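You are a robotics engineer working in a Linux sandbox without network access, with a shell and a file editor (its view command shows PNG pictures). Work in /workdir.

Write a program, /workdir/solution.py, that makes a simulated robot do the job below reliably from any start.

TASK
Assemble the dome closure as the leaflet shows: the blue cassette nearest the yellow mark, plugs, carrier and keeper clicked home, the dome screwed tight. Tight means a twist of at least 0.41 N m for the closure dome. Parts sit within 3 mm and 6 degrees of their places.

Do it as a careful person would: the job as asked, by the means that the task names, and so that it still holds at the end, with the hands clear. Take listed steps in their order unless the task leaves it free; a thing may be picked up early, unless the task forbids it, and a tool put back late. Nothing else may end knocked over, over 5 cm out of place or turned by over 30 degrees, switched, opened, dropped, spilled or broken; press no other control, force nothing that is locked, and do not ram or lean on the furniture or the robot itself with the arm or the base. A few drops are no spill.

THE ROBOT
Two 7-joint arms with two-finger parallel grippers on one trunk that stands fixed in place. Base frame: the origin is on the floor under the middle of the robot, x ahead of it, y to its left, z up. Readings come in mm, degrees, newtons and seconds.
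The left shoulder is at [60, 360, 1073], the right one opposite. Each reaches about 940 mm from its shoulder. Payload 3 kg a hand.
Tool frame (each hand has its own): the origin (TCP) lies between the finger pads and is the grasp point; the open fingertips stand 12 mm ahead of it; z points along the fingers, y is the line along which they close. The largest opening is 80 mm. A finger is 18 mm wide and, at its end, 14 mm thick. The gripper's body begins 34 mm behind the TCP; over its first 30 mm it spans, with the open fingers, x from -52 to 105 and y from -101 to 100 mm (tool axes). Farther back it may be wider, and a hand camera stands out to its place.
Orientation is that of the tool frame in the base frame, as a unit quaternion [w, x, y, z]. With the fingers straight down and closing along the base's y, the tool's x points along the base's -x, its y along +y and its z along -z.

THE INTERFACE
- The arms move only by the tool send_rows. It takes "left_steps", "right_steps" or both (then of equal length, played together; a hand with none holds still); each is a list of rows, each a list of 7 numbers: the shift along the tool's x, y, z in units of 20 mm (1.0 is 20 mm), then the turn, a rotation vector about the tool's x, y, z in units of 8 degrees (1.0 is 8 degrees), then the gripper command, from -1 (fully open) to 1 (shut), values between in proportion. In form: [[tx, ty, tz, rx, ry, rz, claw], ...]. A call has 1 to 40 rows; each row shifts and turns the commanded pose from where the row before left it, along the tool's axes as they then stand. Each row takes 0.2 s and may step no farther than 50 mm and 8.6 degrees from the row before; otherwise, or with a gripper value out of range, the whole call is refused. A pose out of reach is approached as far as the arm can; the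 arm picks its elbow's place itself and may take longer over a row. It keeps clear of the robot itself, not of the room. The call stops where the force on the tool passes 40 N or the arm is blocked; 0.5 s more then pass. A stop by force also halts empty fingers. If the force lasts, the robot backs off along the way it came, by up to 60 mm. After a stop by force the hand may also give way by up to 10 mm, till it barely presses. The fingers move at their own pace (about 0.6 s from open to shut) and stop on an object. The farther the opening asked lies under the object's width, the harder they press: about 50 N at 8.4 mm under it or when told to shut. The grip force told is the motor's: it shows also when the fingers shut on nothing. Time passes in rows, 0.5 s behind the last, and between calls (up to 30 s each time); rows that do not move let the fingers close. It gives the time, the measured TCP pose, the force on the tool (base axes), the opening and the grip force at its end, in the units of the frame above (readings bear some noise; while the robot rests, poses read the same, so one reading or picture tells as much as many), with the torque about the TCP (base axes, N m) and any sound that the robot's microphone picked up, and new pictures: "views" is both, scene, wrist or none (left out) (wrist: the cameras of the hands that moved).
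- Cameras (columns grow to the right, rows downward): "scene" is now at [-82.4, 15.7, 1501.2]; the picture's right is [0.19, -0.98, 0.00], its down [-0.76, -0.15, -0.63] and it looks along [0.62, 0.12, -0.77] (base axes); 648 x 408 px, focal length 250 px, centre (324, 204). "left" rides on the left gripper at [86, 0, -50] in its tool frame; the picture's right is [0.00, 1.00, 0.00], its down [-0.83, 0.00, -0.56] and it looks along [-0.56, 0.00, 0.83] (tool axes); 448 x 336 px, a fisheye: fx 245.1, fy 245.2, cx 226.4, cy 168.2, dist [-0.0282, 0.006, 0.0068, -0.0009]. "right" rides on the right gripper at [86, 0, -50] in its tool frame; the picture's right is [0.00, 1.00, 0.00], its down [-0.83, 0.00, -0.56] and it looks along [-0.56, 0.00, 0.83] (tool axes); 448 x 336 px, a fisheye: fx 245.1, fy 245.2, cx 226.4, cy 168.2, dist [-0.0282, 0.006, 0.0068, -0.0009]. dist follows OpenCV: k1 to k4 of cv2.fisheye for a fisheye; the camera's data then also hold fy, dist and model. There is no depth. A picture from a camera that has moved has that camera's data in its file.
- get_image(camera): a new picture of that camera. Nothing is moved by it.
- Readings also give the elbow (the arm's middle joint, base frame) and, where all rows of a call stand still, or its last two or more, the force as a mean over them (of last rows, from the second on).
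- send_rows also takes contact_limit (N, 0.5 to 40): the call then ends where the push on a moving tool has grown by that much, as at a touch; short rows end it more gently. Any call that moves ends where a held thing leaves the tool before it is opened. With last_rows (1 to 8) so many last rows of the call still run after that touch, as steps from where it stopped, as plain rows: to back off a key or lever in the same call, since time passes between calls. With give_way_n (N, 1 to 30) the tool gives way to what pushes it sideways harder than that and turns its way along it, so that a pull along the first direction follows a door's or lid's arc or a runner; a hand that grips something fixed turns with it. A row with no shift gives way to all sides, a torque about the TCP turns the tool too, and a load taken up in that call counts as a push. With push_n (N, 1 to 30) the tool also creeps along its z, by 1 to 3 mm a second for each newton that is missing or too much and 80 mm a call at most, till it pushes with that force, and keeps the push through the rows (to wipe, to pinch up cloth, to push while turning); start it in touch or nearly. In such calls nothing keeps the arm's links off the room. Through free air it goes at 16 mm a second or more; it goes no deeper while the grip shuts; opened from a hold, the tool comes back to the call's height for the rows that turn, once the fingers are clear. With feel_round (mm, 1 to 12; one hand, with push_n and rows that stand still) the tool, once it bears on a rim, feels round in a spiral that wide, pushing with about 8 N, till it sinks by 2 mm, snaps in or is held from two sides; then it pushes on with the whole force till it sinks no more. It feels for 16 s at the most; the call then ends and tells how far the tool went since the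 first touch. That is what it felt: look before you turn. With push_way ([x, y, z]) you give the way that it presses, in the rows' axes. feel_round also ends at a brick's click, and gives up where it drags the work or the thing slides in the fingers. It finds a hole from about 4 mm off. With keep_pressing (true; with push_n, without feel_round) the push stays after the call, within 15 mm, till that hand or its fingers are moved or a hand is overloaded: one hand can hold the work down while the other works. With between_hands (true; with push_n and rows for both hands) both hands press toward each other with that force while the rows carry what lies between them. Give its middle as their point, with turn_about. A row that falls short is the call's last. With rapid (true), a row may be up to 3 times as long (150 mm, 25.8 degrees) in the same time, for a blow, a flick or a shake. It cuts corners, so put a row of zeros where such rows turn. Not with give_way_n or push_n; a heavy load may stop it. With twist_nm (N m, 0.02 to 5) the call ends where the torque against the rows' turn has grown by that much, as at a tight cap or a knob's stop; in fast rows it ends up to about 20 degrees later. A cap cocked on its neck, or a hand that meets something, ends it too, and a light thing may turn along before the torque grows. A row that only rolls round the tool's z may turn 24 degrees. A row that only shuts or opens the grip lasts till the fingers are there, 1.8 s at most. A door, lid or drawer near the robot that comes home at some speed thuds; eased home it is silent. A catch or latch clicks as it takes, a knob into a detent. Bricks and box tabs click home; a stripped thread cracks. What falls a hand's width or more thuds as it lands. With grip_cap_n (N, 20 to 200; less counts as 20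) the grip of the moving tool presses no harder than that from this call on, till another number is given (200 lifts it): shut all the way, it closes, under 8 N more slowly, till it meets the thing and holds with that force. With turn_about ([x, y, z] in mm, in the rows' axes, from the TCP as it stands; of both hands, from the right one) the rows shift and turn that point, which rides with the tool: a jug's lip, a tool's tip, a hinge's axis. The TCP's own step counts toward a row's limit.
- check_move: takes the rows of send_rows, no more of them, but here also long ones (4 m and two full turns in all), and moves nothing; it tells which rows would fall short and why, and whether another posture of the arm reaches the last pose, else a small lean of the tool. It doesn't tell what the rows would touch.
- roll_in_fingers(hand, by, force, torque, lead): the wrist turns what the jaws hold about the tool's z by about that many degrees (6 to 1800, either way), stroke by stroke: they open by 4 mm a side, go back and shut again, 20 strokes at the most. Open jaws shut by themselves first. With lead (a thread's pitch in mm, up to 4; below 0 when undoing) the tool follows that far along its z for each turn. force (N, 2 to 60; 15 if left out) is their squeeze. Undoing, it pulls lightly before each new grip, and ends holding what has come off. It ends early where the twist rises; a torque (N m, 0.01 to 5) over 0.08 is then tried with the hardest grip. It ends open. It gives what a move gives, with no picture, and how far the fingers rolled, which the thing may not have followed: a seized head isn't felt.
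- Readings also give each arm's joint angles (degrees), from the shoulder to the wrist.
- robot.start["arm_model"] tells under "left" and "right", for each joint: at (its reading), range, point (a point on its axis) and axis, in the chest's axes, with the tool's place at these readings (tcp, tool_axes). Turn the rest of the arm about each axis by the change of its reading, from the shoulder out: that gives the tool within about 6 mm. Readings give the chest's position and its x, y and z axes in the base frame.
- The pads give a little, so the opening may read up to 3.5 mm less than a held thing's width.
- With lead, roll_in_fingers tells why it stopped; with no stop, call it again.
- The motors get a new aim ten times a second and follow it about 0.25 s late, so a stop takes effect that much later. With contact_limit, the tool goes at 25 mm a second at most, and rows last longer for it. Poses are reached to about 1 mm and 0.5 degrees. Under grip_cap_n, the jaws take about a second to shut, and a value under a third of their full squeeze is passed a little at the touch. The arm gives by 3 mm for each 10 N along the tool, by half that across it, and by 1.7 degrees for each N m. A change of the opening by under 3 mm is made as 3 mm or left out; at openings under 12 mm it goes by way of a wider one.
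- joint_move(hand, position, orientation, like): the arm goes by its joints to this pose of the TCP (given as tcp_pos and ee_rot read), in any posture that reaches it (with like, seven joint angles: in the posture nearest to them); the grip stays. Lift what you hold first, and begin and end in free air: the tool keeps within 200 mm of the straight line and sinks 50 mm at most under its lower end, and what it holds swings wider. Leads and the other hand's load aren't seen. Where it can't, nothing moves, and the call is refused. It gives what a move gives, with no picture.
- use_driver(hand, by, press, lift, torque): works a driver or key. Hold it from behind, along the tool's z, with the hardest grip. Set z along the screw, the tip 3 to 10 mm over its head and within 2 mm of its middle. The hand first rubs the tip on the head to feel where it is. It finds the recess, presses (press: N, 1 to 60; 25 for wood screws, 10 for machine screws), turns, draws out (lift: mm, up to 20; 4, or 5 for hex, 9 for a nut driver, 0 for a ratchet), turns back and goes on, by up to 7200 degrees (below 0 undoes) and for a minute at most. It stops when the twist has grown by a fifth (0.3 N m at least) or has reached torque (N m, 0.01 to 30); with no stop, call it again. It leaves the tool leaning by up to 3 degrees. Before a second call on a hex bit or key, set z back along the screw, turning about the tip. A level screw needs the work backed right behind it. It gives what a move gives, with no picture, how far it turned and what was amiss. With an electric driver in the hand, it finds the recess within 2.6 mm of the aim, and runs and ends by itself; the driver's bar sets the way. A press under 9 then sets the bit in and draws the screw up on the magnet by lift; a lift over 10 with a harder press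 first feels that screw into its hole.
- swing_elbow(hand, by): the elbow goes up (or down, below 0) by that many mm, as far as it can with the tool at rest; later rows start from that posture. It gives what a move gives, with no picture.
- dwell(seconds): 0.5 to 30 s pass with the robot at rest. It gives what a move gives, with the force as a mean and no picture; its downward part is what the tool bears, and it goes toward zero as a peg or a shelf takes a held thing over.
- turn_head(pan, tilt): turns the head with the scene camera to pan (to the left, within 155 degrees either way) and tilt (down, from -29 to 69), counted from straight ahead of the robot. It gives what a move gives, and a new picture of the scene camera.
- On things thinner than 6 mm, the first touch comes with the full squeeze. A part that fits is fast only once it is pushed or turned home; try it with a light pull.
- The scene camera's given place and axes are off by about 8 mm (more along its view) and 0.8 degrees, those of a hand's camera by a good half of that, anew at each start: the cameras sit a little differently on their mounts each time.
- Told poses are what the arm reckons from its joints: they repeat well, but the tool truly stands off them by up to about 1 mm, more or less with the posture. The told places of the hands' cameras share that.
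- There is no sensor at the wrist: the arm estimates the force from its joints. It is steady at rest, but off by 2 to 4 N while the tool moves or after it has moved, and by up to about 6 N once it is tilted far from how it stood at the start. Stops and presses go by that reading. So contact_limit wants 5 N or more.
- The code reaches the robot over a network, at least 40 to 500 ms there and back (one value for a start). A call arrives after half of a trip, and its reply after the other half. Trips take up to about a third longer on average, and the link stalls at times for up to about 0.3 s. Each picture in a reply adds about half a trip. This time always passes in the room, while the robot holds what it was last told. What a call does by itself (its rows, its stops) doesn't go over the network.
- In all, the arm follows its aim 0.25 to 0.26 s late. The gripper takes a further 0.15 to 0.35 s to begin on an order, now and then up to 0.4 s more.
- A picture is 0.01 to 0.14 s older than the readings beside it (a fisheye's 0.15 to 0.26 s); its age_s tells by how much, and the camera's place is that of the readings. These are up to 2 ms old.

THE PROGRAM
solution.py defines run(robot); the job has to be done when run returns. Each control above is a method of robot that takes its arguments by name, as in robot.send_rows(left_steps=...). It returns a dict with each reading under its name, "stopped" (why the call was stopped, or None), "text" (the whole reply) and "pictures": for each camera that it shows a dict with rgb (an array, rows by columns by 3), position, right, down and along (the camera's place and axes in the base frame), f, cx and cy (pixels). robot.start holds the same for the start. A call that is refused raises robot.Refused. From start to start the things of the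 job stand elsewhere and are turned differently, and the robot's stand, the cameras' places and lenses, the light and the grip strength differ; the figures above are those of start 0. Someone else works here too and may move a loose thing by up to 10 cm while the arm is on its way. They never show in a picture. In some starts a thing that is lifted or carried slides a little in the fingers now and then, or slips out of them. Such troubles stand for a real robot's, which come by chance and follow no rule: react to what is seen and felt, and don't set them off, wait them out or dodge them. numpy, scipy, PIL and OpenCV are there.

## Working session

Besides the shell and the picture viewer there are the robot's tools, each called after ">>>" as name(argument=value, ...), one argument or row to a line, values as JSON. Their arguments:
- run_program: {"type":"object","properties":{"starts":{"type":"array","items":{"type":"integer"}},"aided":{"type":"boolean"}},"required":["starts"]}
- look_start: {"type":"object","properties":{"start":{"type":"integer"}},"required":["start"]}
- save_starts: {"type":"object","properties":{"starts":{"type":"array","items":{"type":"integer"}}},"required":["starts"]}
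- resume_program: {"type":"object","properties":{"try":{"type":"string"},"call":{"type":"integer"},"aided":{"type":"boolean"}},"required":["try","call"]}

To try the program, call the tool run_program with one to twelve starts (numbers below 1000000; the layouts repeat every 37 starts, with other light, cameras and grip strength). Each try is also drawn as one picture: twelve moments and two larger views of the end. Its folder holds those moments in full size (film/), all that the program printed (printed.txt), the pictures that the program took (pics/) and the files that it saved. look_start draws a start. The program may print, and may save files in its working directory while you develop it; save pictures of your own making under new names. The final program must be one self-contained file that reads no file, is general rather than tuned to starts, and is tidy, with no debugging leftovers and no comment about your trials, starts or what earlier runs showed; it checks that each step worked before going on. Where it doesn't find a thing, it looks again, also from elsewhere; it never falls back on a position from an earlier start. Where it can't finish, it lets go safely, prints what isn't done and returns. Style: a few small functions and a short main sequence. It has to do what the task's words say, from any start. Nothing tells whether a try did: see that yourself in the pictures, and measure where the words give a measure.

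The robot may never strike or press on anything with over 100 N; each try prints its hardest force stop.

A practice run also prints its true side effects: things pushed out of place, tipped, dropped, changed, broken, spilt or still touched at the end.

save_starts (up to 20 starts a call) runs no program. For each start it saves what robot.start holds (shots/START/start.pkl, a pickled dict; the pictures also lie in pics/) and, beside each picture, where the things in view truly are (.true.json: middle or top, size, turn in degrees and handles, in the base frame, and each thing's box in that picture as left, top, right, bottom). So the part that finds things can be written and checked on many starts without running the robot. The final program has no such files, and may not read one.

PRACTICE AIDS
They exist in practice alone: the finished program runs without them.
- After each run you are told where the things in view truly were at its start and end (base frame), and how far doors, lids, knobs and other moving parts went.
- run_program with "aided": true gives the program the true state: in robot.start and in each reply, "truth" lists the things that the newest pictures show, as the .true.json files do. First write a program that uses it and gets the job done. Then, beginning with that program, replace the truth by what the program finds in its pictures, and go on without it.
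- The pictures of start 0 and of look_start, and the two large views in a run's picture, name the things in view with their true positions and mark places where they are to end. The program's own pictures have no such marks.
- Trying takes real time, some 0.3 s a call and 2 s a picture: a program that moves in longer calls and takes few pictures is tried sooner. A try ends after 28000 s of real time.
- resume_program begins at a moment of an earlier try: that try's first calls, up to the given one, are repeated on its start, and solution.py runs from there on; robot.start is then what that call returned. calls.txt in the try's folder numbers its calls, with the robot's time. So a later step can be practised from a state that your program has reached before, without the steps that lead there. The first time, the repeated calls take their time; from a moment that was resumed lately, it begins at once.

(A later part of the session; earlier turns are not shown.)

```bash
cd /workdir/dev; cat p55_find.py p57_fallen.py p60_bench.py
```

```text
# ---------------------------------------------------------------- finding things by colour and silhouette

def level_grid(centre, cell, n):
    steps = np.arange(-n, n + 1) * cell
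    return centre + np.dstack([*np.meshgrid(steps, steps), np.zeros((2 * n + 1,) * 2)])


def charts(view, thing, grid):
    """Where on the grid the view is free, where it shows the thing's colours, and where the table's."""
    seen = view.sees(grid)
    return seen, view.likeness(grid, *{piece.colour for piece in thing.pieces}) * seen, view.likeness(grid, TAN) * seen


def patches(view, thing, height):
    """Points at this height where the view shows a patch of about the thing's colour and size, with their scores."""
    size = thing.shape.half.max()
    cell = max(size / 4, 5)
    grid = level_grid([*apply(view.pose, 200 * UP)[:2], TABLE + height], cell, int(520 / cell))
    _, colour, table = charts(view, thing, grid)
    within, around, on_table = (cv2.GaussianBlur(chart, (0, 0), spread * size / cell)
                                for chart, spread in ((colour, 0.7), (colour, 1.4), (table, 1.4)))
    blob = (within - around) * (0.1 + on_table)
    peaks = (blob >= cv2.dilate(blob, np.ones((7, 7)))) & (blob > 0.003)
    return sorted(zip(blob[peaks], grid[peaks]), key=itemgetter(0), reverse=True)[:3]


def silhouette(view, thing, rest, point):
    """The resting pose near the line of sight to the point that fills its colour best, with a score."""
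    shape, cell, eye, mid = thing.shape, thing.shape.cell, view.eye, apply(rest, thing.shape.mid)
    centre = eye + (point - eye) * (eye[2] - TABLE - mid[2]) / (eye[2] - point[2])
    seen, colour, table = charts(view, thing, level_grid(centre, cell, 39))
    gains = np.float32([colour - 0.5 * seen, 0.5 * seen - colour + 0.3 * table])
    cloud = np.vstack([apply(offset, piece.shape.cloud) for piece, offset in thing.pieces.items()])
    poses = [shift(*centre[:2], TABLE) @ turn(z=yaw) @ shift(*-mid[:2]) @ rest for yaw in range(0, 360, 12)]
    stencils = np.zeros((len(poses), 2, 53, 53), np.float32)
    for pose, (inside, around) in zip(poses, stencils):
        rays = apply(pose, cloud) - eye
        x, y = (np.rint((eye[i] - centre[i] + rays[:, i] * (centre[2] - eye[2]) / np.minimum(rays[:, 2], -1)) / cell) for i in (0, 1))
        keep = np.maximum(np.abs(x), np.abs(y)) <= 26
        inside[26 + y[keep].astype(int), 26 + x[keep].astype(int)] = 1
        filled = cv2.dilate(inside, np.ones((3, 3)))
        inside[:], around[:] = cv2.erode(filled, np.ones((3, 3))), cv2.dilate(filled, np.ones((7, 7))) - filled
    stencils /= stencils.sum((2, 3), keepdims=True) + 1
    scores = irfft2((rfft2(gains, (80, 80)) * rfft2(stencils, (80, 80)).conj()).sum(1))[:, :27, :27]
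    tops = scores.max((1, 2))
    peaks = [k for k in np.argsort(-tops) if tops[k] >= max(tops[k - 1], tops[(k + 1) % len(tops)], tops.max() - 0.15)]
    return [(tops[k], shift(*(np.array(cv2.minMaxLoc(scores[k])[3]) - 13) * cell) @ poses[k]) for k in peaks[:3]]


def measure(views, thing, pose, slack, frame=None, search=16):
    """Fits the thing, with all that is mounted on it, to the views; its slack counts along the base's axes or frame's."""
    pieces = thing.pieces.items()
    sights = [(view.toward(thing, *((p.shape, pose @ o) for p, o in pieces if p is not piece)), piece.shape, offset)
              for view in views for piece, offset in pieces]
    return refine(sights, pose, shift(*apply(pose, thing.shape.mid)) if frame is None else frame, slack, search)


def guesses(views, thing, rest):
    """Distinct poses in this rest whose silhouettes match in one of the views, with their scores; the best first."""
    shape, found, kept = thing.shape, [], []
    for view in views:
        for _, point in patches(view, thing, shape.half.min()):
            score, pose = silhouette(view, thing, rest, point)[0]
            found += silhouette(view, thing, rest, apply(pose, shape.mid)) if score > 0.3 else []
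    for score, pose in sorted(found, key=lambda f: -f[0]):
        middle, end = apply(pose, [shape.mid, shape.mid + shape.half * (UP if thing.kind.likes is ROUND else 1)])
        free = all(t.shape.distance(apply(inv(t.pose), middle)) > 0.7 * shape.half.min() for t in thing.others)
        if free and sum(np.abs(end - k).max() < 3 * shape.cell for k in kept) < 2:
            kept.append(end)
            yield score, pose


def sheet_guesses(views, thing, rest):
    """Likewise for the leaflet: a white sheet that faces the robot, with the table before it."""
    across = range(-195, 196, 65)
    cues = [(apply(rest, list(product(across, [0], (15, 100, 187, 290)))), WHITE, 2),
            (apply(rest, list(product((-230, 230), [0], (60, 150, 240)))), WHITE, -0.5),
            (np.array(list(product(across, [-18], [0]))), TAN, 1)]
    poses = np.array([turn(z=bearing - 90) @ shift(0, far, TABLE) @ turn(z=yaw)
                      for bearing, far, yaw in product(range(-50, 51, 2), range(600, 1150, 25), range(-56, 57, 7))])
    scores = np.zeros(len(poses))
    for view, (points, colour, weight) in product(views, cues):
        points = points @ poses[:, :3, :3].transpose(0, 2, 1) + poses[:, None, :3, 3]
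        scores += weight * np.mean((view.likeness(points, colour) - 0.5) * view.sees(points), axis=1) / len(views)
    return ((scores[k], poses[k] @ rest) for k in np.argsort(-scores))


def candidates(views, thing):
    """The best guesses for each way in which the thing may rest, with their scores; the best first."""
    guess, views = sheet_guesses if thing.shape is LEAFLET else guesses, [view.toward(thing) for view in views]
    return sorted((g for rest in thing.kind.rests + thing.kind.falls for g in islice(guess(views, thing, rest), 10)),
                  key=itemgetter(0), reverse=True)


def find(views, thing):
    """Looks for the thing anywhere within reach in these views; returns whether it is found."""
    fits, doubt, last, poses = [], 1.5 + thing.shape.cell, thing.pose, candidates(views, thing)
    for score, pose in poses + ([] if last is None else [(poses[0][0] if poses else 0, last)]):
        if fits and score < fits[0][0] - 0.3:
            continue
        fit = measure(views, thing, pose, [doubt, doubt, 0.5, 0.3, 0.3, 5])
        moved = 0 if last is None else min(np.linalg.norm((fit.pose - last)[:2, 3]), 200)
        if fit.quality > 0.4 and fit.pose[0, 3] > 180 and np.hypot(*fit.pose[:2, 3]) < 1150:
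            fits.append((score, 0.3 * score + fit.quality + 0.15 * np.log(fit.count) - moved / 1000, fit))
    if fits:
        fit = max(fits, key=lambda f: f[1])[2]
        likes = fit.pose @ np.array([turn(z=a) for a in range(360)] if thing.kind.likes is ROUND else thing.kind.likes)
        like = fit.pose if last is None else min(likes, key=lambda p: np.linalg.norm(turn_between(last, p)))
        note(thing.name, 'found', fit._replace(pose=like), last)
        thing.put(like)
    return bool(fits)


# ---------------------------------------------------------------- finding a part that has fallen and lies anyhow

def hints(views, thing):
    """Distinct places where the views show the thing's colour, on the table or on other things; the best first."""
    found, kept = [patch for view in views for height in (20, 55) for patch in patches(view.only_for(thing), thing, height)], []
    for _, point in sorted(found, key=itemgetter(0), reverse=True):
        if 200 < point[0] < 1000 and all(np.linalg.norm((point - other)[:2]) > 50 for other in kept):
            kept.append(point)
    return kept


def cover(views, thing, poses):
    """For each pose, how much more of the thing's colour than of others its silhouettes cover."""
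    points, normals = (v @ poses[:, :3, :3].transpose(0, 2, 1) for v in thing.shape.facets)
    points, total = points + poses[:, None, :3, 3], 0
    for view in views:
        far = np.linalg.norm(points - view.eye, axis=-1)
        area = np.abs((normals * (points - view.eye)).sum(-1)) / far * (500 / far) ** 2
        total += np.mean(area * (view.likeness(points, thing.colour) - 0.5) * view.sees(points), axis=1) / len(views)
    return total - np.maximum(TABLE - points[..., 2].min(1), 0) / 100


def tumbled(views, thing, point):
    """The poses near the point that cover best: many random ones are varied ever less, and thinned out."""
    rng, size, centring = np.random.default_rng(0), thing.shape.half.max(), shift(*-thing.shape.mid)

    def jolted(poses, millimetres, degrees):
        moves = np.tile(np.eye(4), (len(poses), 1, 1))
        moves[:, :3, 3] = rng.normal(size=(len(poses), 3)) * millimetres
        moves[:, :3, :3] = Rotation.from_rotvec(rng.normal(size=(len(poses), 3)) * degrees, degrees=True).as_matrix()
        return poses @ moves

    poses = jolted(np.tile(shift(*point[:2], TABLE + 15 + size / 2), (1200, 1, 1)), 16, 150)
    for scale in np.geomspace(1, 0.08, 8):
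        scores = cover(views, thing, poses @ centring)
        for _ in range(10):
            tries = jolted(poses, scale * (4 + size / 8), scale * 18)
            new = cover(views, thing, tries @ centring)
            poses[new > scores], scores = tries[new > scores], np.maximum(new, scores)
        poses = poses[np.argsort(-scores)[:len(poses) // 2 + 6]]
    return poses @ centring


def find_fallen(views, thing, point):
    """Looks for the thing near the point in views from several sides; returns whether it is found."""
    masked, fits = [view.only_for(thing) for view in views], []
    for pose in tumbled(masked, thing, point):
        pose = measure(views, thing, pose, [3, 3, 4, 7, 7, 7]).pose
        fits.append(measure(views, thing, pose, [2, 2, 3, 6, 6, 6], search=8))
    if find(views, thing):
        fit = measure(views, thing, thing.pose, FLAT, search=0)
        fits.append(fit._replace(quality=fit.quality + 0.05))
    covers = cover(masked, thing, np.array([fit.pose for fit in fits]))
    best = np.argmax([fit.quality + 0.15 * np.log(fit.count + 1) for fit in fits] + 0.5 * covers / np.abs(covers).max())
    note(thing.name, f'fallen c{covers[best]:.2f} {best}/{len(fits)}', fits[best], None)
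    thing.put(fits[best].pose)
    return fits[best].quality > 0.35 and covers[best] > 0.05


# ---------------------------------------------------------------- keeping track of the table

SLOTS = [shift(0, y, 8) for y in (-42, 0, 42)]
LOOKOUTS = [[(370, 200, 0), (700, 200, 0)], [(520, 60, -45), (600, 420, 30)],
            [(740, 100, -20), (400, 420, 70)], [(330, 100, -100)]]


class Bench:
    """The arms and the things; the parts are listed in the leaflet's order."""

    def __init__(self, robot):
        things = self.things = []
        self.arms = [Arm(robot, side, things) for side in ("left", "right")]
        self.leaflet = Thing(things, "leaflet", "leaflet", WHITE)
        self.base = Thing(things, "base", "base", BLACK)
        self.dome = Thing(things, "dome", "dome", BLACK, shift(z=41))
        self.cassettes = [Thing(things, f"{name} cassette", "cassette", colour, shift(0, y, 54))
                          for name, colour, y in (("green", GREEN, 9), ("orange", ORANGE, 0), ("blue", BLUE, -9))]
        self.stand = Thing(things, "stand", "stand", BLACK)
        self.carrier = Thing(things, "carrier", "carrier", GREY, shift(z=44.3))
        self.ring = Thing(things, "ring", "ring", ORANGE, shift(z=24))
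        self.keeper = Thing(things, "keeper", "keeper", WHITE, shift(z=124.3))
        self.plugs = [Thing(things, f"{name} plug", "plug", RED, shift(0, y, 44.3)) for name, y in (("first", 29), ("second", -29))]
        self.parts = [self.ring, *self.plugs, self.carrier, *self.cassettes, self.keeper, self.dome]
        self.stand.mounted, self.spots = dict(zip(self.cassettes, SLOTS)), None

    def go(self, way, goal):
        """Takes the way's arm to the goal, with the other one out of its way."""
        for arm in self.arms:
            if arm is not way.arm:
                arm.park()
        way.arm.tried.append(way.tool)
        way.arm.travel(goal, way.angles)

    def start_afresh(self):
        """Forgets which tool poses have been tried."""
        for arm in self.arms:
            arm.tried.clear()

    @property
    def free_arms(self):
        return [arm for arm in self.arms if not arm.load]

    def look_at(self, point, headings=range(0, 360, 15)):
        """A picture from as nearly above the point as a hand can easily get."""
        ways = []
        for rank, (back, height) in enumerate(((-20, 200), (60, 200), (-20, 320), (110, 320), (240, 320))):
            tools = [shift(*point[:2], TABLE + height) @ turn(z=heading) @ shift(-back) @ DOWN for heading in headings]
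            for way in filter(None, (best_way(arm, None, Grip(None, 80, 80, 0), tools, 80, 0) for arm in self.free_arms)):
                ways.append((way.cost + 2 * rank + np.linalg.norm((way.arm.pose - way.tool)[:3, 3]) / 700, way))
        if not ways:
            return []
        way = min(ways, key=itemgetter(0))[1]
        self.go(way, way.tool)
        way.arm.grip(80)
        return [way.arm.look()]

    def survey(self, missing):
        """Finds these things, looking from more places and at last from close by while one is missing; returns the views."""
        views = []
        for arm in self.arms:
            arm.park()
        for places in LOOKOUTS:
            for arm in self.free_arms:
                arm.grip(80)
                for x, y, heading in places:
                    arm.travel(shift(x, y * arm.outward, 1060) @ turn(z=heading * arm.outward) @ DOWN)
                    views.append(arm.look())
                arm.park()
            missing = [thing for thing in missing if not find(views, thing)]
            if not missing:
                break
        for thing in (t for t in missing if t is not self.leaflet):
            hints = [apply(pose, thing.shape.mid) for score, pose in candidates(views, thing)[:3] if score > 0.7]
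            if not any(find(self.look_at(hint), thing) for hint in hints):
                raise Trouble(f"the {thing.name} isn't found")
        return views

    def search(self, thing, views=None):
        """Finds a thing again that may have been moved or may have fallen, a cassette perhaps back into a slot."""
        if not find(views or self.look_at(thing.middle), thing):
            self.survey([thing])
            find(self.look_at(thing.middle), thing)
        for slot in SLOTS if thing in self.cassettes else []:
            if np.linalg.norm(apply(self.stand.pose @ slot, CASSETTE.mid) - thing.middle) < 14:
                self.stand.mounted[thing], thing.pose = slot, self.stand.pose @ slot

    def take_stock(self):
        """Finds everything, and the spots between the things where a part may be put down."""
        views = self.survey([thing for thing in self.things if thing not in self.cassettes])
        self.sort_cassettes(views)
        self.find_mark(views)
        hull = cv2.convexHull(np.float32([t.middle[:2] for t in self.things if t is not self.leaflet]))
        self.spots = np.array([spot for spot in product(range(250, 950, 20), range(-700, 700, 20))
                               if cv2.pointPolygonTest(hull, spot, False) >= 0], float)

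    def sort_cassettes(self, views):
        """Tells by their colours which cassette stands in which slot."""
        stand, strip = self.stand, np.array([list(product(range(-18, 19, 6), [0], (72, 76)))], float)

        def match(cassette, slot):
            points = apply(stand.pose @ slot, strip)
            return sum(np.mean(v.likeness(points, cassette.colour) * v.shows(v.project(points))) for v in views)

        order = max(permutations(self.cassettes), key=lambda order: sum(map(match, order, SLOTS)))
        if min(map(match, order, SLOTS)) < 0.2:
            raise Trouble("the cassettes' colours aren't seen")
        stand.mounted = dict(zip(order, SLOTS))
        stand.put(stand.pose)

    def find_mark(self, views):
        """Turns the base's frame so that the yellow mark lies on its -y side."""
        base, mark = self.base, np.array(list(product(range(-8, 9, 2), range(-55, -48), (16, 22))), float)
        heading = np.degrees(np.arctan2(base.pose[1, 0], base.pose[0, 0]))
        for side in (None, 0, 90, -90):
            if side is not None:
                views = self.look_at(base.middle, heading + side + np.array([-20, 0, 20] if side else [0, 180]))
                base.put(measure(views, base, base.pose, FLAT).pose)
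            yellow = [max([np.percentile(-sample(v.tints, v.project(apply(base.pose @ flip, mark)))[..., 2], 90) for v in views
                           if v.sees(apply(base.pose @ flip, mark[None])).all()], default=0) for flip in (UPRIGHT, HALF_TURN)]
            note('mark', np.round(yellow, 2))
            if max(yellow) > max(0.25, min(yellow) + 0.18):
                return base.put(base.pose @ (UPRIGHT if yellow[0] > yellow[1] else HALF_TURN))
        raise Trouble("the yellow mark isn't seen")
```

```bash
cd /workdir/dev; cat p70_steps.py p80_screw.py
```

```text
# ---------------------------------------------------------------- the steps of the job

FLAT = [3, 3, 1, 0.2, 0.2, 3]
FIRM, LOOSE = [0.5, 0.8, 0.5, 0.8, 1.5, 0.8], [4, 0.8, 4, 0.8, 8, 0.8]
PROBES = [(0, 0), (1.5, 0), (-1.5, 0), (0, 1.3), (0, -1.3), (3, 0), (-3, 0)]


def track(view, thing):
    """Corrects the pose of a thing that was seen a moment ago, unless it is hidden."""
    fit = measure([view], thing, thing.pose, FLAT)
    note(thing.name, 'tracked', fit, thing.pose)
    if fit.count > 40:
        if fit.quality < 0.2 or np.linalg.norm(apply(fit.pose, thing.shape.mid) - thing.middle) > 6:
            raise Moved(f"the {thing.name} isn't where it was")
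        thing.put(fit.pose)


def check_load(arm, view):
    """Checks that the part is still held, and corrects its pose where it has slid in the fingers."""
    part = arm.load
    if abs(arm.width - part.grip.width + 1) > 3 or arm.width < 1.5:
        raise Trouble(f"the {part.name} isn't held as it should be")
    firm, loose = (measure([view], part, part.pose, slack, arm.pose) for slack in (FIRM, LOOSE))
    note(part.name, 'held', firm, part.pose, arm.pose)
    note(part.name, '  loose', loose, part.pose, arm.pose)
    if firm.count > 30 and max(firm.quality, loose.quality) < 0.35:
        raise Trouble(f"the {part.name} isn't seen in the fingers as it was taken")
    if firm.count > 30 and loose.quality > firm.quality + 0.2:
        part.pose, part.in_hand = loose.pose, inv(arm.pose) @ loose.pose


def seated(views, part, seat):
    """Whether the views show the part in its seat, or just short of it."""
    fit = measure(views, part, seat, [1.5, 1.5, 3, 3, 3, 2])
    note(part.name, 'seated', fit, seat)
    off = apply(fit.pose, part.shape.mid) - apply(seat, part.shape.mid)
    return fit.quality > 0.4 and np.hypot(*off[:2]) < 3 and off[2] < (8 if part.kind.press else 4)


def reach_for(bench, way, thing):
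    """Brings the open fingers round the thing, checking on the way that it stays; returns the grip's pose."""
    arm, grip = way.arm, inv(thing.pose) @ way.tool
    bench.go(way, way.tool @ shift(z=-50))
    arm.grip(way.grip.opening)
    track(arm.look(), thing)
    tool = off_table(thing.pose @ grip, way.grip.opening)
    grip = inv(thing.pose) @ tool
    arm.move(tool @ shift(z=-25), pace=10, contact_limit=15)
    arm.move(tool, pace=5, contact_limit=12)
    track(arm.look(), thing)
    return thing.pose @ grip


def take(bench, way, part):
    arm, tool = way.arm, reach_for(bench, way, bench.stand if part in bench.stand.mounted else part)
    miss = (inv(arm.pose) @ tool)[:3, 3] * [1, 0, 1]
    arm.grip(0, grip_cap_n=20 if part is bench.ring else 200)
    bench.stand.mounted.pop(part, None)
    for each in bench.arms:
        each.clicked = False
    arm.load, part.grip, part.in_hand = part, way.grip, shift(*miss) @ inv(tool) @ part.pose
    arm.move(lifted(arm.pose, 45), pace=10)
    check_load(arm, arm.look())


def let_go(arm):
    arm.load = None
    if arm.opening == 0:
        arm.grip(arm.width + 11)
    arm.glide(arm.pose @ shift(z=-50), pace=15)


def put_down(bench, arm, stages, hover=30):
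    """Sets the held part on the table, in the first of these poses that the arm can reach."""
    part = arm.load
    way = next(filter(None, (placing(arm, part, part.grip, part.in_hand, stage, hover) for stage in stages)), None)
    if not way:
        raise Trouble(f"no place to put the {part.name}")
    bench.go(way, lifted(way.tool, hover))
    arm.glide(lifted(way.tool, -1.5), pace=4, contact_limit=6)
    let_go(arm)
    part.pose = way.tool @ part.in_hand


def hold_lug(bench, hold):
    reach_for(bench, hold, bench.base)
    if abs(hold.arm.grip(0, grip_cap_n=200) - hold.grip.width) > 2:
        raise Trouble("the base's lug isn't held")


def slide_path(base, hold, goal):
    """The poses in which a hand that holds a lug slides the base to the goal; None if the way isn't free."""
    way, yaw, chain = (goal - base.pose)[:3, 3], turn_between(base.pose, goal)[2], hold.arm.chain
    poses = [shift(*way * t) @ base.pose @ turn(z=yaw * t) for t in np.linspace(0, 1, 12)[1:]]
    tools = np.array(poses) @ inv(base.pose) @ hold.tool
    angles, strain = chain.solve(tools, np.tile(hold.angles, (len(tools), 1)))
    free = all(clearance(base.others, tool, hold.grip.opening, joints) > 2 and
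               all(base.shape.gap(pose, t.shape, t.pose) > 3 for t in base.others)
               for pose, tool, joints in zip(poses, tools, chain.forward(angles)[1]))
    return tools if free and strain.max() < 3 else None


def slide_base(bench, suits):
    """Slides the base by a lug to a roomy place that suits."""
    base = bench.base
    holds = pickups(bench.arms, base, base.pose)
    goals = sorted(stages(base, bench.spots), key=lambda goal: abs(turn_between(base.pose, goal)[2]) // 50)
    for goal, hold in product(goals, holds):
        path = slide_path(base, hold, goal) if apart(base.pose, goal) > 50 else None
        if path is not None and base.supposing(goal, suits):
            note('SLIDE', hold.arm.side, show(base.pose), show(goal))
            hold_lug(bench, hold)
            hold.arm.move(*path, pace=6)
            base.put(goal)
            let_go(hold.arm)
            bench.start_afresh()
            return bench.search(base)
    raise Trouble("the base can't be moved to a better place")


def make_room(bench, part):
    """Moves aside the nearest loose thing that keeps the hands from the part."""
    def free():
        return pickups(bench.arms, part, part.pose)

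    fixed = {*bench.base.mounted, *bench.stand.pieces, bench.leaflet}
    for thing in sorted(set(part.others) - fixed, key=lambda t: np.linalg.norm(t.middle - part.middle)):
        if thing.supposing(lifted(thing.pose, -1000), free):
            note('ROOM', thing.name)
            if thing is bench.base:
                return slide_base(bench, free)
            picks = pickups(bench.arms, thing, thing.pose)
            for stage in stages(thing, bench.spots):
                move = cheapest_move(picks, thing, thing.pose, stage)
                if move and thing.supposing(stage, free):
                    take(bench, move.pick, thing)
                    return put_down(bench, move.pick.arm, [stage])
    raise Trouble(f"no way to take the {part.name}")


def line_up(bench, arm):
    """Brings the held part just over its seat; returns the seat's pose."""
    part, base, kind = arm.load, bench.base, arm.load.kind
    way = placing(arm, part, part.grip, part.in_hand, lifted(base.pose @ part.seat, kind.drop))
    if not way:
        raise Trouble(f"the {part.name} can't be set in as it is held")
    seat = inv(base.pose) @ lifted(way.tool, -kind.drop) @ part.in_hand
    bench.go(way, lifted(way.tool, kind.entry - kind.drop + 18))
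    for height in (18, 4):
        arm.move(lifted(base.pose @ seat, kind.entry + height) @ inv(part.in_hand), pace=4, contact_limit=8)
        view = arm.look()
        check_load(arm, view)
        if part is not bench.dome:
            track(view, base)
    return base.pose @ seat


def press_home(arm):
    """Pushes straight down, harder and harder, till a click is heard."""
    for force in (22, 30):
        if not arm.clicked:
            arm.push(force)
    if not arm.clicked:
        arm.glide(lifted(arm.pose, -18), pace=0.7)
        say(arm, f'shove')


def lower_in(arm, seat):
    """Lowers the held part into its seat, trying a little to each side where it lands on the rim."""
    part, kind = arm.load, arm.load.kind
    axes = unit([np.cross(arm.pose[:3, 1], UP), arm.pose[:3, 1] * [1, 1, 0]])

    def height():
        return (part.pose - seat)[2, 3]

    for probe in PROBES:
        aim = shift(*np.dot(probe, axes)) @ seat @ inv(part.in_hand)
        arm.move(lifted(aim, kind.entry + 3), pace=4)
        if not arm.glide(lifted(aim, -7), pace=3, contact_limit=6):
            raise Trouble(f"the {part.name} meets nothing at its seat")
        say(arm, f'in {probe}'); note('   off', show(inv(seat) @ part.pose))
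        if kind.press:
            arm.push(12)
            if height() < kind.catch:
                press_home(arm)
        if arm.clicked or height() < (4 if kind.press else kind.catch):
            return
        arm.move(lifted(arm.pose, kind.entry + 3 - height()), pace=4)
        check_load(arm, arm.look())
    raise Trouble(f"the {part.name} doesn't go in")


def set_in(bench, arm):
    """Sets the held part into its seat and lets go; returns whether it is heard or seen to be home."""
    part = arm.load
    try:
        seat = line_up(bench, arm)
    except Moved:
        arm.move(lifted(arm.pose, 50))
        bench.search(bench.base)
        seat = line_up(bench, arm)
    if part is bench.ring:
        arm.move(lifted(seat, part.kind.drop) @ inv(part.in_hand), pace=3, contact_limit=6)
    else:
        lower_in(arm, seat)
    let_go(arm)
    part.pose = seat
    return arm.clicked if part.kind.press else seated([arm.look()], part, seat)


def press_on(bench, part, seat):
    """Presses a part that stands in its seat with the fingertips; returns whether it is home."""
    press = part.kind.press
    tools = [seat @ like @ press.pose for like in part.kind.likes]
    ways = list(filter(None, (best_way(arm, part, press, tools, press.opening, 30) for arm in bench.arms)))
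    if not ways:
        raise Trouble(f"no way to press the {part.name} home")
    way = min(ways, key=lambda way: way.cost)
    arm = way.arm
    bench.go(way, lifted(way.tool, 30))
    track(arm.look(), bench.base)
    tool = bench.base.pose @ part.seat @ inv(seat) @ way.tool
    arm.grip(press.opening, grip_cap_n=200)
    arm.move(lifted(tool, 15), pace=5)
    touched = arm.glide(lifted(tool, -7), pace=3, contact_limit=6)
    if touched:
        press_home(arm)
    home = arm.clicked or touched and (arm.pose - tool)[2, 3] < 2.5
    arm.move(lifted(arm.pose, 40), pace=10)
    return home


def carry(bench, part, seat):
    """Takes a part to its seat, or to a place for a better grip; returns whether it is home."""
    move = plan(bench.arms, part, seat, stages(part, bench.spots))
    if not move:
        return make_room(bench, part)
    note('PLAN', part.name, move.pick.arm.side, [i for i, g in enumerate(part.kind.grips) if g is move.pick.grip], round(move.cost, 1), 'direct' if move.goal is seat else show(move.goal))
    take(bench, move.pick, part)
    if move.goal is seat:
        return set_in(bench, move.pick.arm)
    put_down(bench, move.pick.arm, [move.goal])
    return False


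def advance(bench, part):
    """Looks at a part and does what it needs next; returns whether it is home."""
    seat, sought = bench.base.pose @ part.seat, bench.stand if part in bench.stand.mounted else part
    views = bench.look_at(sought.middle)
    if np.linalg.norm((part.pose - seat)[:2, 3]) < 10 and seated(views, part, seat):
        home = not part.kind.press or any(arm.clicked for arm in bench.arms) or press_on(bench, part, seat)
    else:
        bench.search(sought, views)
        home = carry(bench, part, lifted(seat, part.kind.drop))
    if home:
        bench.base.mounted[part], part.pose = part.seat, bench.base.pose @ part.seat
    return home


def clear_hands(bench):
    """Sets down whatever is held, from well above since it may have swung in the fingers, and draws the hands back."""
    for arm in sorted(bench.arms, key=lambda arm: -arm.pose[2, 3]):
        if arm.load and arm.grip(0) > 1.5:
            hover = 20 + 2 * arm.load.shape.half.max()
            arm.glide(lifted(arm.pose, hover), pace=5)
            put_down(bench, arm, stages(arm.load, bench.spots), hover)
        elif arm.load or not arm.parked:
            let_go(arm)
        arm.park()


def persist(bench, step, part):
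    """Repeats a step till it is done; after a trouble, with free hands and a new look at the base."""
    troubled = False
    bench.start_afresh()
    for _ in range(15):
        try:
            if troubled:
                clear_hands(bench)
                bench.search(bench.base)
            troubled = False
            if step(bench, part):
                return
        except Trouble as trouble:
            print(f"{part.name}: {trouble}; trying again")
            for arm in bench.arms: say(arm, 'TROUBLE')
            troubled = True
    raise Trouble(f"the {part.name} keeps failing")


# ---------------------------------------------------------------- screwing the dome on

SWEEP = Shape(cyl(125, 208, 300), cyl(75, 300, 480))
PITCH, SCREWED = 3, 32  # the thread's pitch, and the height of the dome's rim when it is down
TIGHT = 0.7  # N m; well over the 0.41 asked for, since the arms read a twist only roughly


def forearm(way):
    return np.linspace(*way.arm.chain.forward(way.angles[None])[1][0, 3:5], 20)


def screw_ways(bench):
    """A way to hold one of the base's lugs and one for the other hand to turn the knob, well apart; None if none."""
    base, dome, knob, pairs = bench.base, bench.dome, bench.dome.kind.grips[0], []
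    tools = [dome.pose @ like @ knob.pose for like in ROUND]
    for hold in pickups(bench.arms, base, base.pose):
        turner = next(arm for arm in bench.arms if arm is not hold.arm)
        free = HAND.gap(hold.tool, SWEEP, base.pose) > 25 and np.hypot(*(forearm(hold) - dome.middle)[:, :2].T).min() > 190
        way = free and best_way(turner, dome, knob, tools, knob.opening, 150)
        gap = np.linalg.norm(forearm(hold)[:, None] - forearm(way), axis=2).min() if way else 0
        if gap > 195 and hold.cost + way.cost < 1.5:
            pairs.append((hold.cost + way.cost - min(gap, 260) / 100, hold, way))
    return min(pairs, key=itemgetter(0))[1:] if pairs else None


def twist(holder, turner):
    """The twist between the hands about the turning one's axis, as they read it at rest."""
    torques = []
    for arm in (turner, holder):
        arm.order(arm.robot.dwell, seconds=0.5)
        lever = (arm.pose - turner.pose)[:3, 3] / 1000
        torques.append(arm.read("torque")[2] + np.cross(lever, arm.read("mean force"))[2])
    note('twist', np.round(torques, 2))
    return (torques[0] - torques[1]) / 2


def spin_down(turner):
    """Turns the knob stroke by stroke till the twist rises."""
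    for _ in range(4):
        turner.order(turner.robot.roll_in_fingers, hand=turner.side, by=900, force=20, torque=0.45, lead=PITCH)
        say(turner, 'rolled')
        if "twist at the wrist rose" in turner.reply["text"]:
            return
        if turner.width < 30:
            raise Trouble("the dome's knob isn't held")
    raise Trouble("the dome doesn't come to a stop")


def tighten(holder, turner):
    """Turns the knob on by half degrees till the twist is reached."""
    slack = twist(holder, turner)
    turner.grip(0, grip_cap_n=200)
    for _ in range(30):
        if twist(holder, turner) - slack > TIGHT:
            return
        turner.send([[0, 0, 0, 0, 0, 0.5]])
    raise Trouble("the twist doesn't rise")


def gauge(view, base, dome, sunk=0.0):
    """Measures the dome's height on the base, after the knob was felt to sink by so much."""
    expected = lifted(dome.pose, -sunk)
    fit = measure([view], dome, expected, [2, 2, 5, 1, 1, 1])
    note('dome', 'down', fit, expected)
    height = (fit.pose if fit.quality > 0.25 else expected)[2, 3] - TABLE
    base.mounted[dome] = shift(z=np.clip(height, SCREWED, dome.seat[2, 3]))
    base.put(base.pose)
    return height


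def screw(bench, dome):
    """Holds the base with one hand and screws the dome down with the other; returns whether it is tight."""
    base, ways = bench.base, screw_ways(bench)
    if not ways:
        return slide_base(bench, lambda: screw_ways(bench))
    hold, way = ways
    turner, knob = way.arm, inv(dome.pose) @ way.tool
    hold_lug(bench, hold)
    turner.travel(lifted(way.tool, 150), way.angles)
    turner.move(lifted(way.tool, 50))
    turner.grip(way.grip.opening)
    view = turner.look()
    gauge(view, base, dome)
    track(view, base)
    grip = dome.pose @ knob
    turner.move(grip, pace=5, contact_limit=10)
    spin_down(turner)
    sunk = (grip - turner.pose)[2, 3]
    tighten(hold.arm, turner)
    let_go(turner)
    height = gauge(turner.look(), base, dome, sunk)
    if height > SCREWED + 3.5:
        turner.move(turner.pose @ shift(z=50), pace=5, contact_limit=10)
        turner.order(turner.robot.roll_in_fingers, hand=turner.side, by=-90 - max(sunk, 0) / PITCH * 360, force=40, lead=-PITCH)
        turner.grip(way.grip.opening)
        raise Trouble("the dome has stuck before it was down")
    turner.move(lifted(turner.pose, 100))
    clear_hands(bench)
    return True


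# ---------------------------------------------------------------- the job

def run(robot):
    bench = Bench(robot)
    try:
        for arm in bench.arms:
            arm.calibrate()
        bench.take_stock()
        for part in bench.parts:
            persist(bench, advance, part)
        persist(bench, screw, bench.dome)
        print("The closure is assembled and its dome is tight.")
    except Trouble as trouble:
        missing = [f"the {part.name} isn't set in" for part in bench.parts if part not in bench.base.mounted]
        print(f"Stopped: {trouble}. Not done: " + ", ".join(missing + ["the dome isn't screwed tight."]))
        with suppress(Trouble):
            clear_hands(bench)
```

```bash
cd /workdir/dev; cat x_truth.py x_log.py x5.py x_chaos.py; cat lab.py y2.py o.sh; ls ../runs
```

```text
# dev only: truth -> poses
def truth_pose(t):
    n=t['name']; c=np.array(t['centre'],float); Y=turn(z=t['yaw']); lying=t['tilt']>45
    if n=='closure base': return 'base',shift(c[0],c[1],TABLE)@Y
    if n=='slotted stand': return 'stand',shift(c[0],c[1],TABLE)@Y
    if n=='leaflet': return 'leaflet',shift(c[0],c[1],TABLE)@Y@shift(y=-97)@turn(x=-29.5)
    if n=='sealing ring': return 'ring',shift(*c)@Y@shift(z=-4)
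    if n=='port plug': return 'plug',(shift(c[0],c[1],TABLE+7.9)@Y@turn(y=-90) if lying else shift(*c)@Y)@shift(z=-10.7)
    if n=='cassette carrier': return 'carrier',shift(*c)@Y@(turn(x=90) if lying else np.eye(4))@shift(z=-34)
    if n=='cassette keeper': return 'keeper',shift(*c)@Y@shift(z=-7)
    if n=='closure dome': return 'dome',shift(*c)@Y@(turn(x=-90) if lying else np.eye(4))@shift(z=-72)
    if 'splice' in n: return n.split()[0],shift(*c)@Y@shift(z=-40)
    return None,None
def things_from(truth):
    out={}; things=[]
    for t in truth:
        n,p=truth_pose(t)
        if n is None: continue
        kind='cassette' if n in('green','blue','orange') else n
        if n=='plug': n='plug1' if 'plug0' in out else 'plug0'
        out[n]=Thing(things,n,kind,COL[n]); out[n].pose=p
    return out
def show(T): return np.r_[T[:3,3],turn_between(np.eye(4),T)].round(1)

COL=dict(leaflet=WHITE,base=BLACK,dome=BLACK,green=GREEN,blue=BLUE,orange=ORANGE,carrier=GREY,ring=ORANGE,keeper=WHITE,plug0=RED,plug1=RED,stand=BLACK)

import pickle
LOG=[]; NOTES=[]; BENCH=[]
class Spy:
    def __init__(s,r): s.r=r; s.start=r.start; s.Refused=r.Refused; s.n=0
    def __getattr__(s,name):
        f=getattr(s.r,name)
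        def g(**k):
            r=f(**k); s.n+=1; LOG.append((name,k,r)); return r
        return g
def save_log():
    pickle.dump(LOG,open('log.pkl','wb'))
    pickle.dump((dict(BENCH[0].arms[0].robot.start),NOTES),open('notes.pkl','wb'))
def say(arm,tag=''):
    r=arm.reply
    extra=[l for l in r['text'].split('\n') if not l.startswith(('t:','left_','right_','chest','head pan','truth','left joints allow','right joints allow','stops so far')) and l.strip()]
    print(f"[{arm.robot.n}] {tag} {arm.read('tcp_pos')} F{np.array(r.get(arm.side+'_mean force',arm.read('contact_force'))).round(0)} w{arm.width}",' | '.join(e.split('): ')[-1][:30] if e.startswith('stopped in') else e[:200] for e in extra))
def true_of(name):
    key={'base':'closure base','stand':'slotted stand','carrier':'carrier','keeper':'keeper'}.get(name,'plug' if 'plug' in name else name.split()[0])
    return [t for t in (LOG[-1][2].get('truth') or []) if key in t['name']]
def tell(*a): pass
_init=Bench.__init__
def _new(self,r): _init(self,r); BENCH.append(self)
Bench.__init__=_new
def snapshot():
    b=BENCH[0]
    return dict(n=len(LOG),spots=b.spots,things={t.name:(t.pose,{p.name:o for p,o in t.mounted.items()},t.in_hand,[i for i,g in enumerate(t.kind.grips) if g is t.grip]) for t in b.things},
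        arms=[(a.mount,a.opening,a.load and a.load.name,{k:v for k,v in a.reply.items() if k not in('pictures','truth','arm_model')}) for a in b.arms])
def note(*a):
    a=list(a); rec=None
    for i,f in enumerate(a):
        if isinstance(f,Fit):
            old=a[i+1]; fr=a[i+2] if len(a)>i+2 else None
            d=show(f.pose) if old is None else np.r_[(f.pose-old)[:3,3],turn_between(old,f.pose)].round(1) if fr is None else show(inv(fr)@f.pose@inv(old)@fr)
            th=[t for t in BENCH[0].things if t.name==a[0]][0]; mid=apply(f.pose,th.shape.mid)
            tr=sorted(true_of(a[0]),key=lambda t:np.linalg.norm(mid-t['centre']))
            err=f"E{(mid-tr[0]['centre']).round(0)}" if tr and a[0]!='leaflet' else ''
            rec=(a[0],a[1],tuple(f),old,tr[:1]); a=a[:i]+[f'q{f.quality:.2f} n{f.count}',d,err]; break
    NOTES.append((rec or str(a[0]),snapshot()))
    print(f' {len(LOG)}',*a,flush=True)

_run=run
def run(robot):
    import sys,builtins
    np.set_printoptions(precision=2,suppress=True,linewidth=200)
    out=sys.stdout; f=open('out.txt','w'); sys.stdout=f
    try: _run(Spy(robot))
    finally:
        sys.stdout=out; f.close(); save_log()
        print(''.join(l[:110].rstrip()+'\n' for l in open('out.txt') if l.rstrip().endswith('again') and not l.startswith((' ','[')) or l.startswith(('Stopped','The clo'))))

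# dev only: let parts fall now and then, to practise picking them up again
import random
CHAOS=dict(left={}, rng=None, fuse=None)
_order=Arm.order
def order(self,control,**k):
    if CHAOS['rng'] is None: CHAOS['rng']=random.Random(int(sum(self.robot.start['left_tcp_pos'])*10))
    rng=CHAOS['rng']; part=self.load
    if part is None or self.opening!=0: CHAOS['fuse']=None
    elif CHAOS['fuse'] is None:
        p=0.9 if 'cassette' in part.name else 0.5
        CHAOS['fuse']=rng.choice([0,1,2,3,3,3,4,4]) if CHAOS['left'].setdefault(part.name,1) and rng.random()<p else 99
    elif CHAOS['fuse']<50: CHAOS['fuse']-=1
    if part is not None and CHAOS['fuse'] is not None and CHAOS['fuse']<=0 and (self.pose[2,3]-CHAOS.get('z',0))>20:
        CHAOS['left'][part.name]=0; CHAOS['fuse']=99
        if 'position' in k:
            a=self.pose; t=rng.uniform(.1,.9); g=shift(*(np.array(k['position'])-a[:3,3])*t)@a
            self.glide(g)
        w=self.width; claw=1-(w+8)/40
        _order(self,self.robot.send_rows,**{self.side+'_steps':[[0]*6+[claw]]*3})
        note('CHAOS',part.name,show(part.pose))
        raise Trouble('dropped on purpose')
    if 'grip_cap_n' in k: CHAOS['z']=self.pose[2,3]
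    return _order(self,control,**k)
Arm.order=order
_persist=persist
def persist(bench,step,part):
    try: _persist(bench,step,part)
    except Trouble as e:
        tr=[(t['name'],t['centre'],t['tilt']) for _,_,r in LOG[-200:] for t in (r.get('truth') or []) if part.name.split()[-1 if 'plug' in part.name else 0] in t['name']]
        raise Trouble(f'{part.name} FAILED {tr[-1:]}')
# lab data -> labcases.pkl (compact: pictures, snapshots)
exec(open('/workdir/dev/rp.py').read())
import os
def build():
    out=[]
    for d in sorted(glob.glob('/workdir/runs/040*')):
        L,start,N=run_of(d.split('/')[-1]); start={k:v for k,v in start.items() if k not in('pictures','truth')}
        for x in pickle.load(open(d+'/lab.pkl','rb')):
            x['start']=start; x['run']=d[-3:]; x['replies']=[L[c-1] for c in x['calls']]
            out.append(x)
    pickle.dump(out,open('/workdir/dev/labcases.pkl','wb'))
if not os.path.exists('/workdir/dev/labcases.pkl'): build()
C=pickle.load(open('/workdir/dev/labcases.pkl','rb'))
def case(i):
    x=C[i]; b=bench_from(x['start'],x['snap']); vs=[view_at(b,x['replies'],k+1)[0] for k in range(len(x['calls']))]
    return b,b.T[x['name']],vs,x
def crop(v,p,r=55,sc=3,items=()):
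    im=cv2.resize(v.lens['rgb'][...,::-1].copy(),None,fx=sc,fy=sc,interpolation=cv2.INTER_CUBIC); im=(255*(im/255.)**0.7).astype(np.uint8)
    for shape,pose,c in items:
        for q in v.edges(shape,pose)[1]: cv2.circle(im,tuple(np.int32((q+.5)*sc)),1,c,-1)
    q=v.project(np.array(p,float)); im=np.pad(im,((r*sc,r*sc),(r*sc,r*sc),(0,0))); q=np.clip(q,0,[447,335]).astype(int)*sc
    return im[q[1]:q[1]+2*r*sc,q[0]:q[0]+2*r*sc][::-1,::-1].copy()
exec(open('/workdir/dev/lab.py').read())
ims=[]; Q={}
def note(n,what,fit,last): Q['f']=(what,fit)
for i in eval(sys.argv[1]):
    b,t,vs,x=case(i); c=np.array(x['truth']['centre']); t0=time.time()
    for o in t.others:
        if o.shape is t.shape and np.linalg.norm(o.middle-c)<10: o.pose=None
    H=hints(vs[:1],t); d=[np.linalg.norm((h-c)[:2]) for h in H]; k=int(np.argmin(d)) if d else -1
    ok=find_fallen(vs[-3:],t,H[k] if d and d[k]<60 else c); what,f=Q['f']
    print(i,x['name'][:7].ljust(7),f"hint {k}/{len(H)} {d[k] if d else 0:3.0f}mm",ok,what[7:],f"q{f.quality:.2f} E{(t.middle-c).round(0)} t{np.degrees(np.arccos(f.pose[2,2])):.0f}/{x['truth']['tilt']}",f"{time.time()-t0:.0f}s",flush=True)
    im=crop(vs[-1],c,r=52 if 'plug' not in t.name else 26,sc=2 if 'plug' not in t.name else 4,items=[(t.shape,f.pose,(0,255,255))]); cv2.putText(im,f"{i}",(3,15),0,.5,(0,0,255),2); ims.append(im)
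tile(ims,1700,sys.argv[2])
#!/bin/bash
# o.sh RUN from to : log lines between call numbers
grep -v -E "^(right|left|chest|head|stops so)" /workdir/runs/$1*/out.txt | awk -v a=${2:-0} -v b=${3:-9999} '{ if (match($0,/^ ?\[?[0-9]+/)) {s=substr($0,RSTART,RLENGTH); gsub(/[^0-9]/,"",s); n=s+0}; if(n>=a&&n<=b) print }' | sed -E 's/ +/ /g; s/\[ /[/g; s/the force on the tool changed/touch/' | cut -c1-${4:-150}
002_start1
004_start16
005_start16
006_start16
007_start32
007_start4
008_start4
009_start4
010_start4
011_start32
012_start32
012_start7
013_start32
014_start32
015_start7
016_start7
017_start36
018_start36
019_start37
020_start38
020_start39
020_start40
020_start41
020_start42
020_start43
020_start44
020_start45
020_start46
020_start47
020_start48
020_start49
021_start50
021_start51
021_start52
021_start53
021_start54
021_start55
021_start56
021_start57
021_start58
021_start59
021_start60
021_start61
022_start62
022_start63
022_start64
022_start65
022_start66
022_start67
022_start68
022_start69
022_start70
022_start71
022_start72
022_start73
023_start39
024_start39
025_start39
026_start39
027_start39
028_start37
028_start38
028_start40
028_start41
029_start37
029_start38
029_start40
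029_start41
030_start37
030_start38
030_start41
030_start42
030_start43
030_start44
030_start45
030_start46
031_start38
031_start41
031_start43
031_start47
031_start48
031_start49
031_start50
031_start51
031_start52
031_start54
032_start47
033_start47
034_start39
034_start40
034_start43
034_start52
034_start53
034_start55
034_start56
034_start57
034_start58
034_start59
035_start37
035_start40
035_start43
035_start46
035_start49
035_start52
035_start56
035_start59
035_start62
035_start65
035_start68
035_start71
036_start55
036_start56
036_start60
036_start61
036_start62
036_start63
036_start64
036_start65
036_start66
036_start70
037_start43
037_start47
037_start54
037_start56
037_start67
037_start68
037_start69
037_start71
037_start72
037_start73
038_start104
038_start105
038_start109
038_start79
038_start81
038_start82
038_start85
038_start87
038_start88
038_start93
038_start96
038_start97
039_start111
039_start112
039_start113
039_start114
039_start115
039_start116
040_start120
040_start121
040_start122
040_start123
040_start124
040_start125
040_start126
040_start127
```

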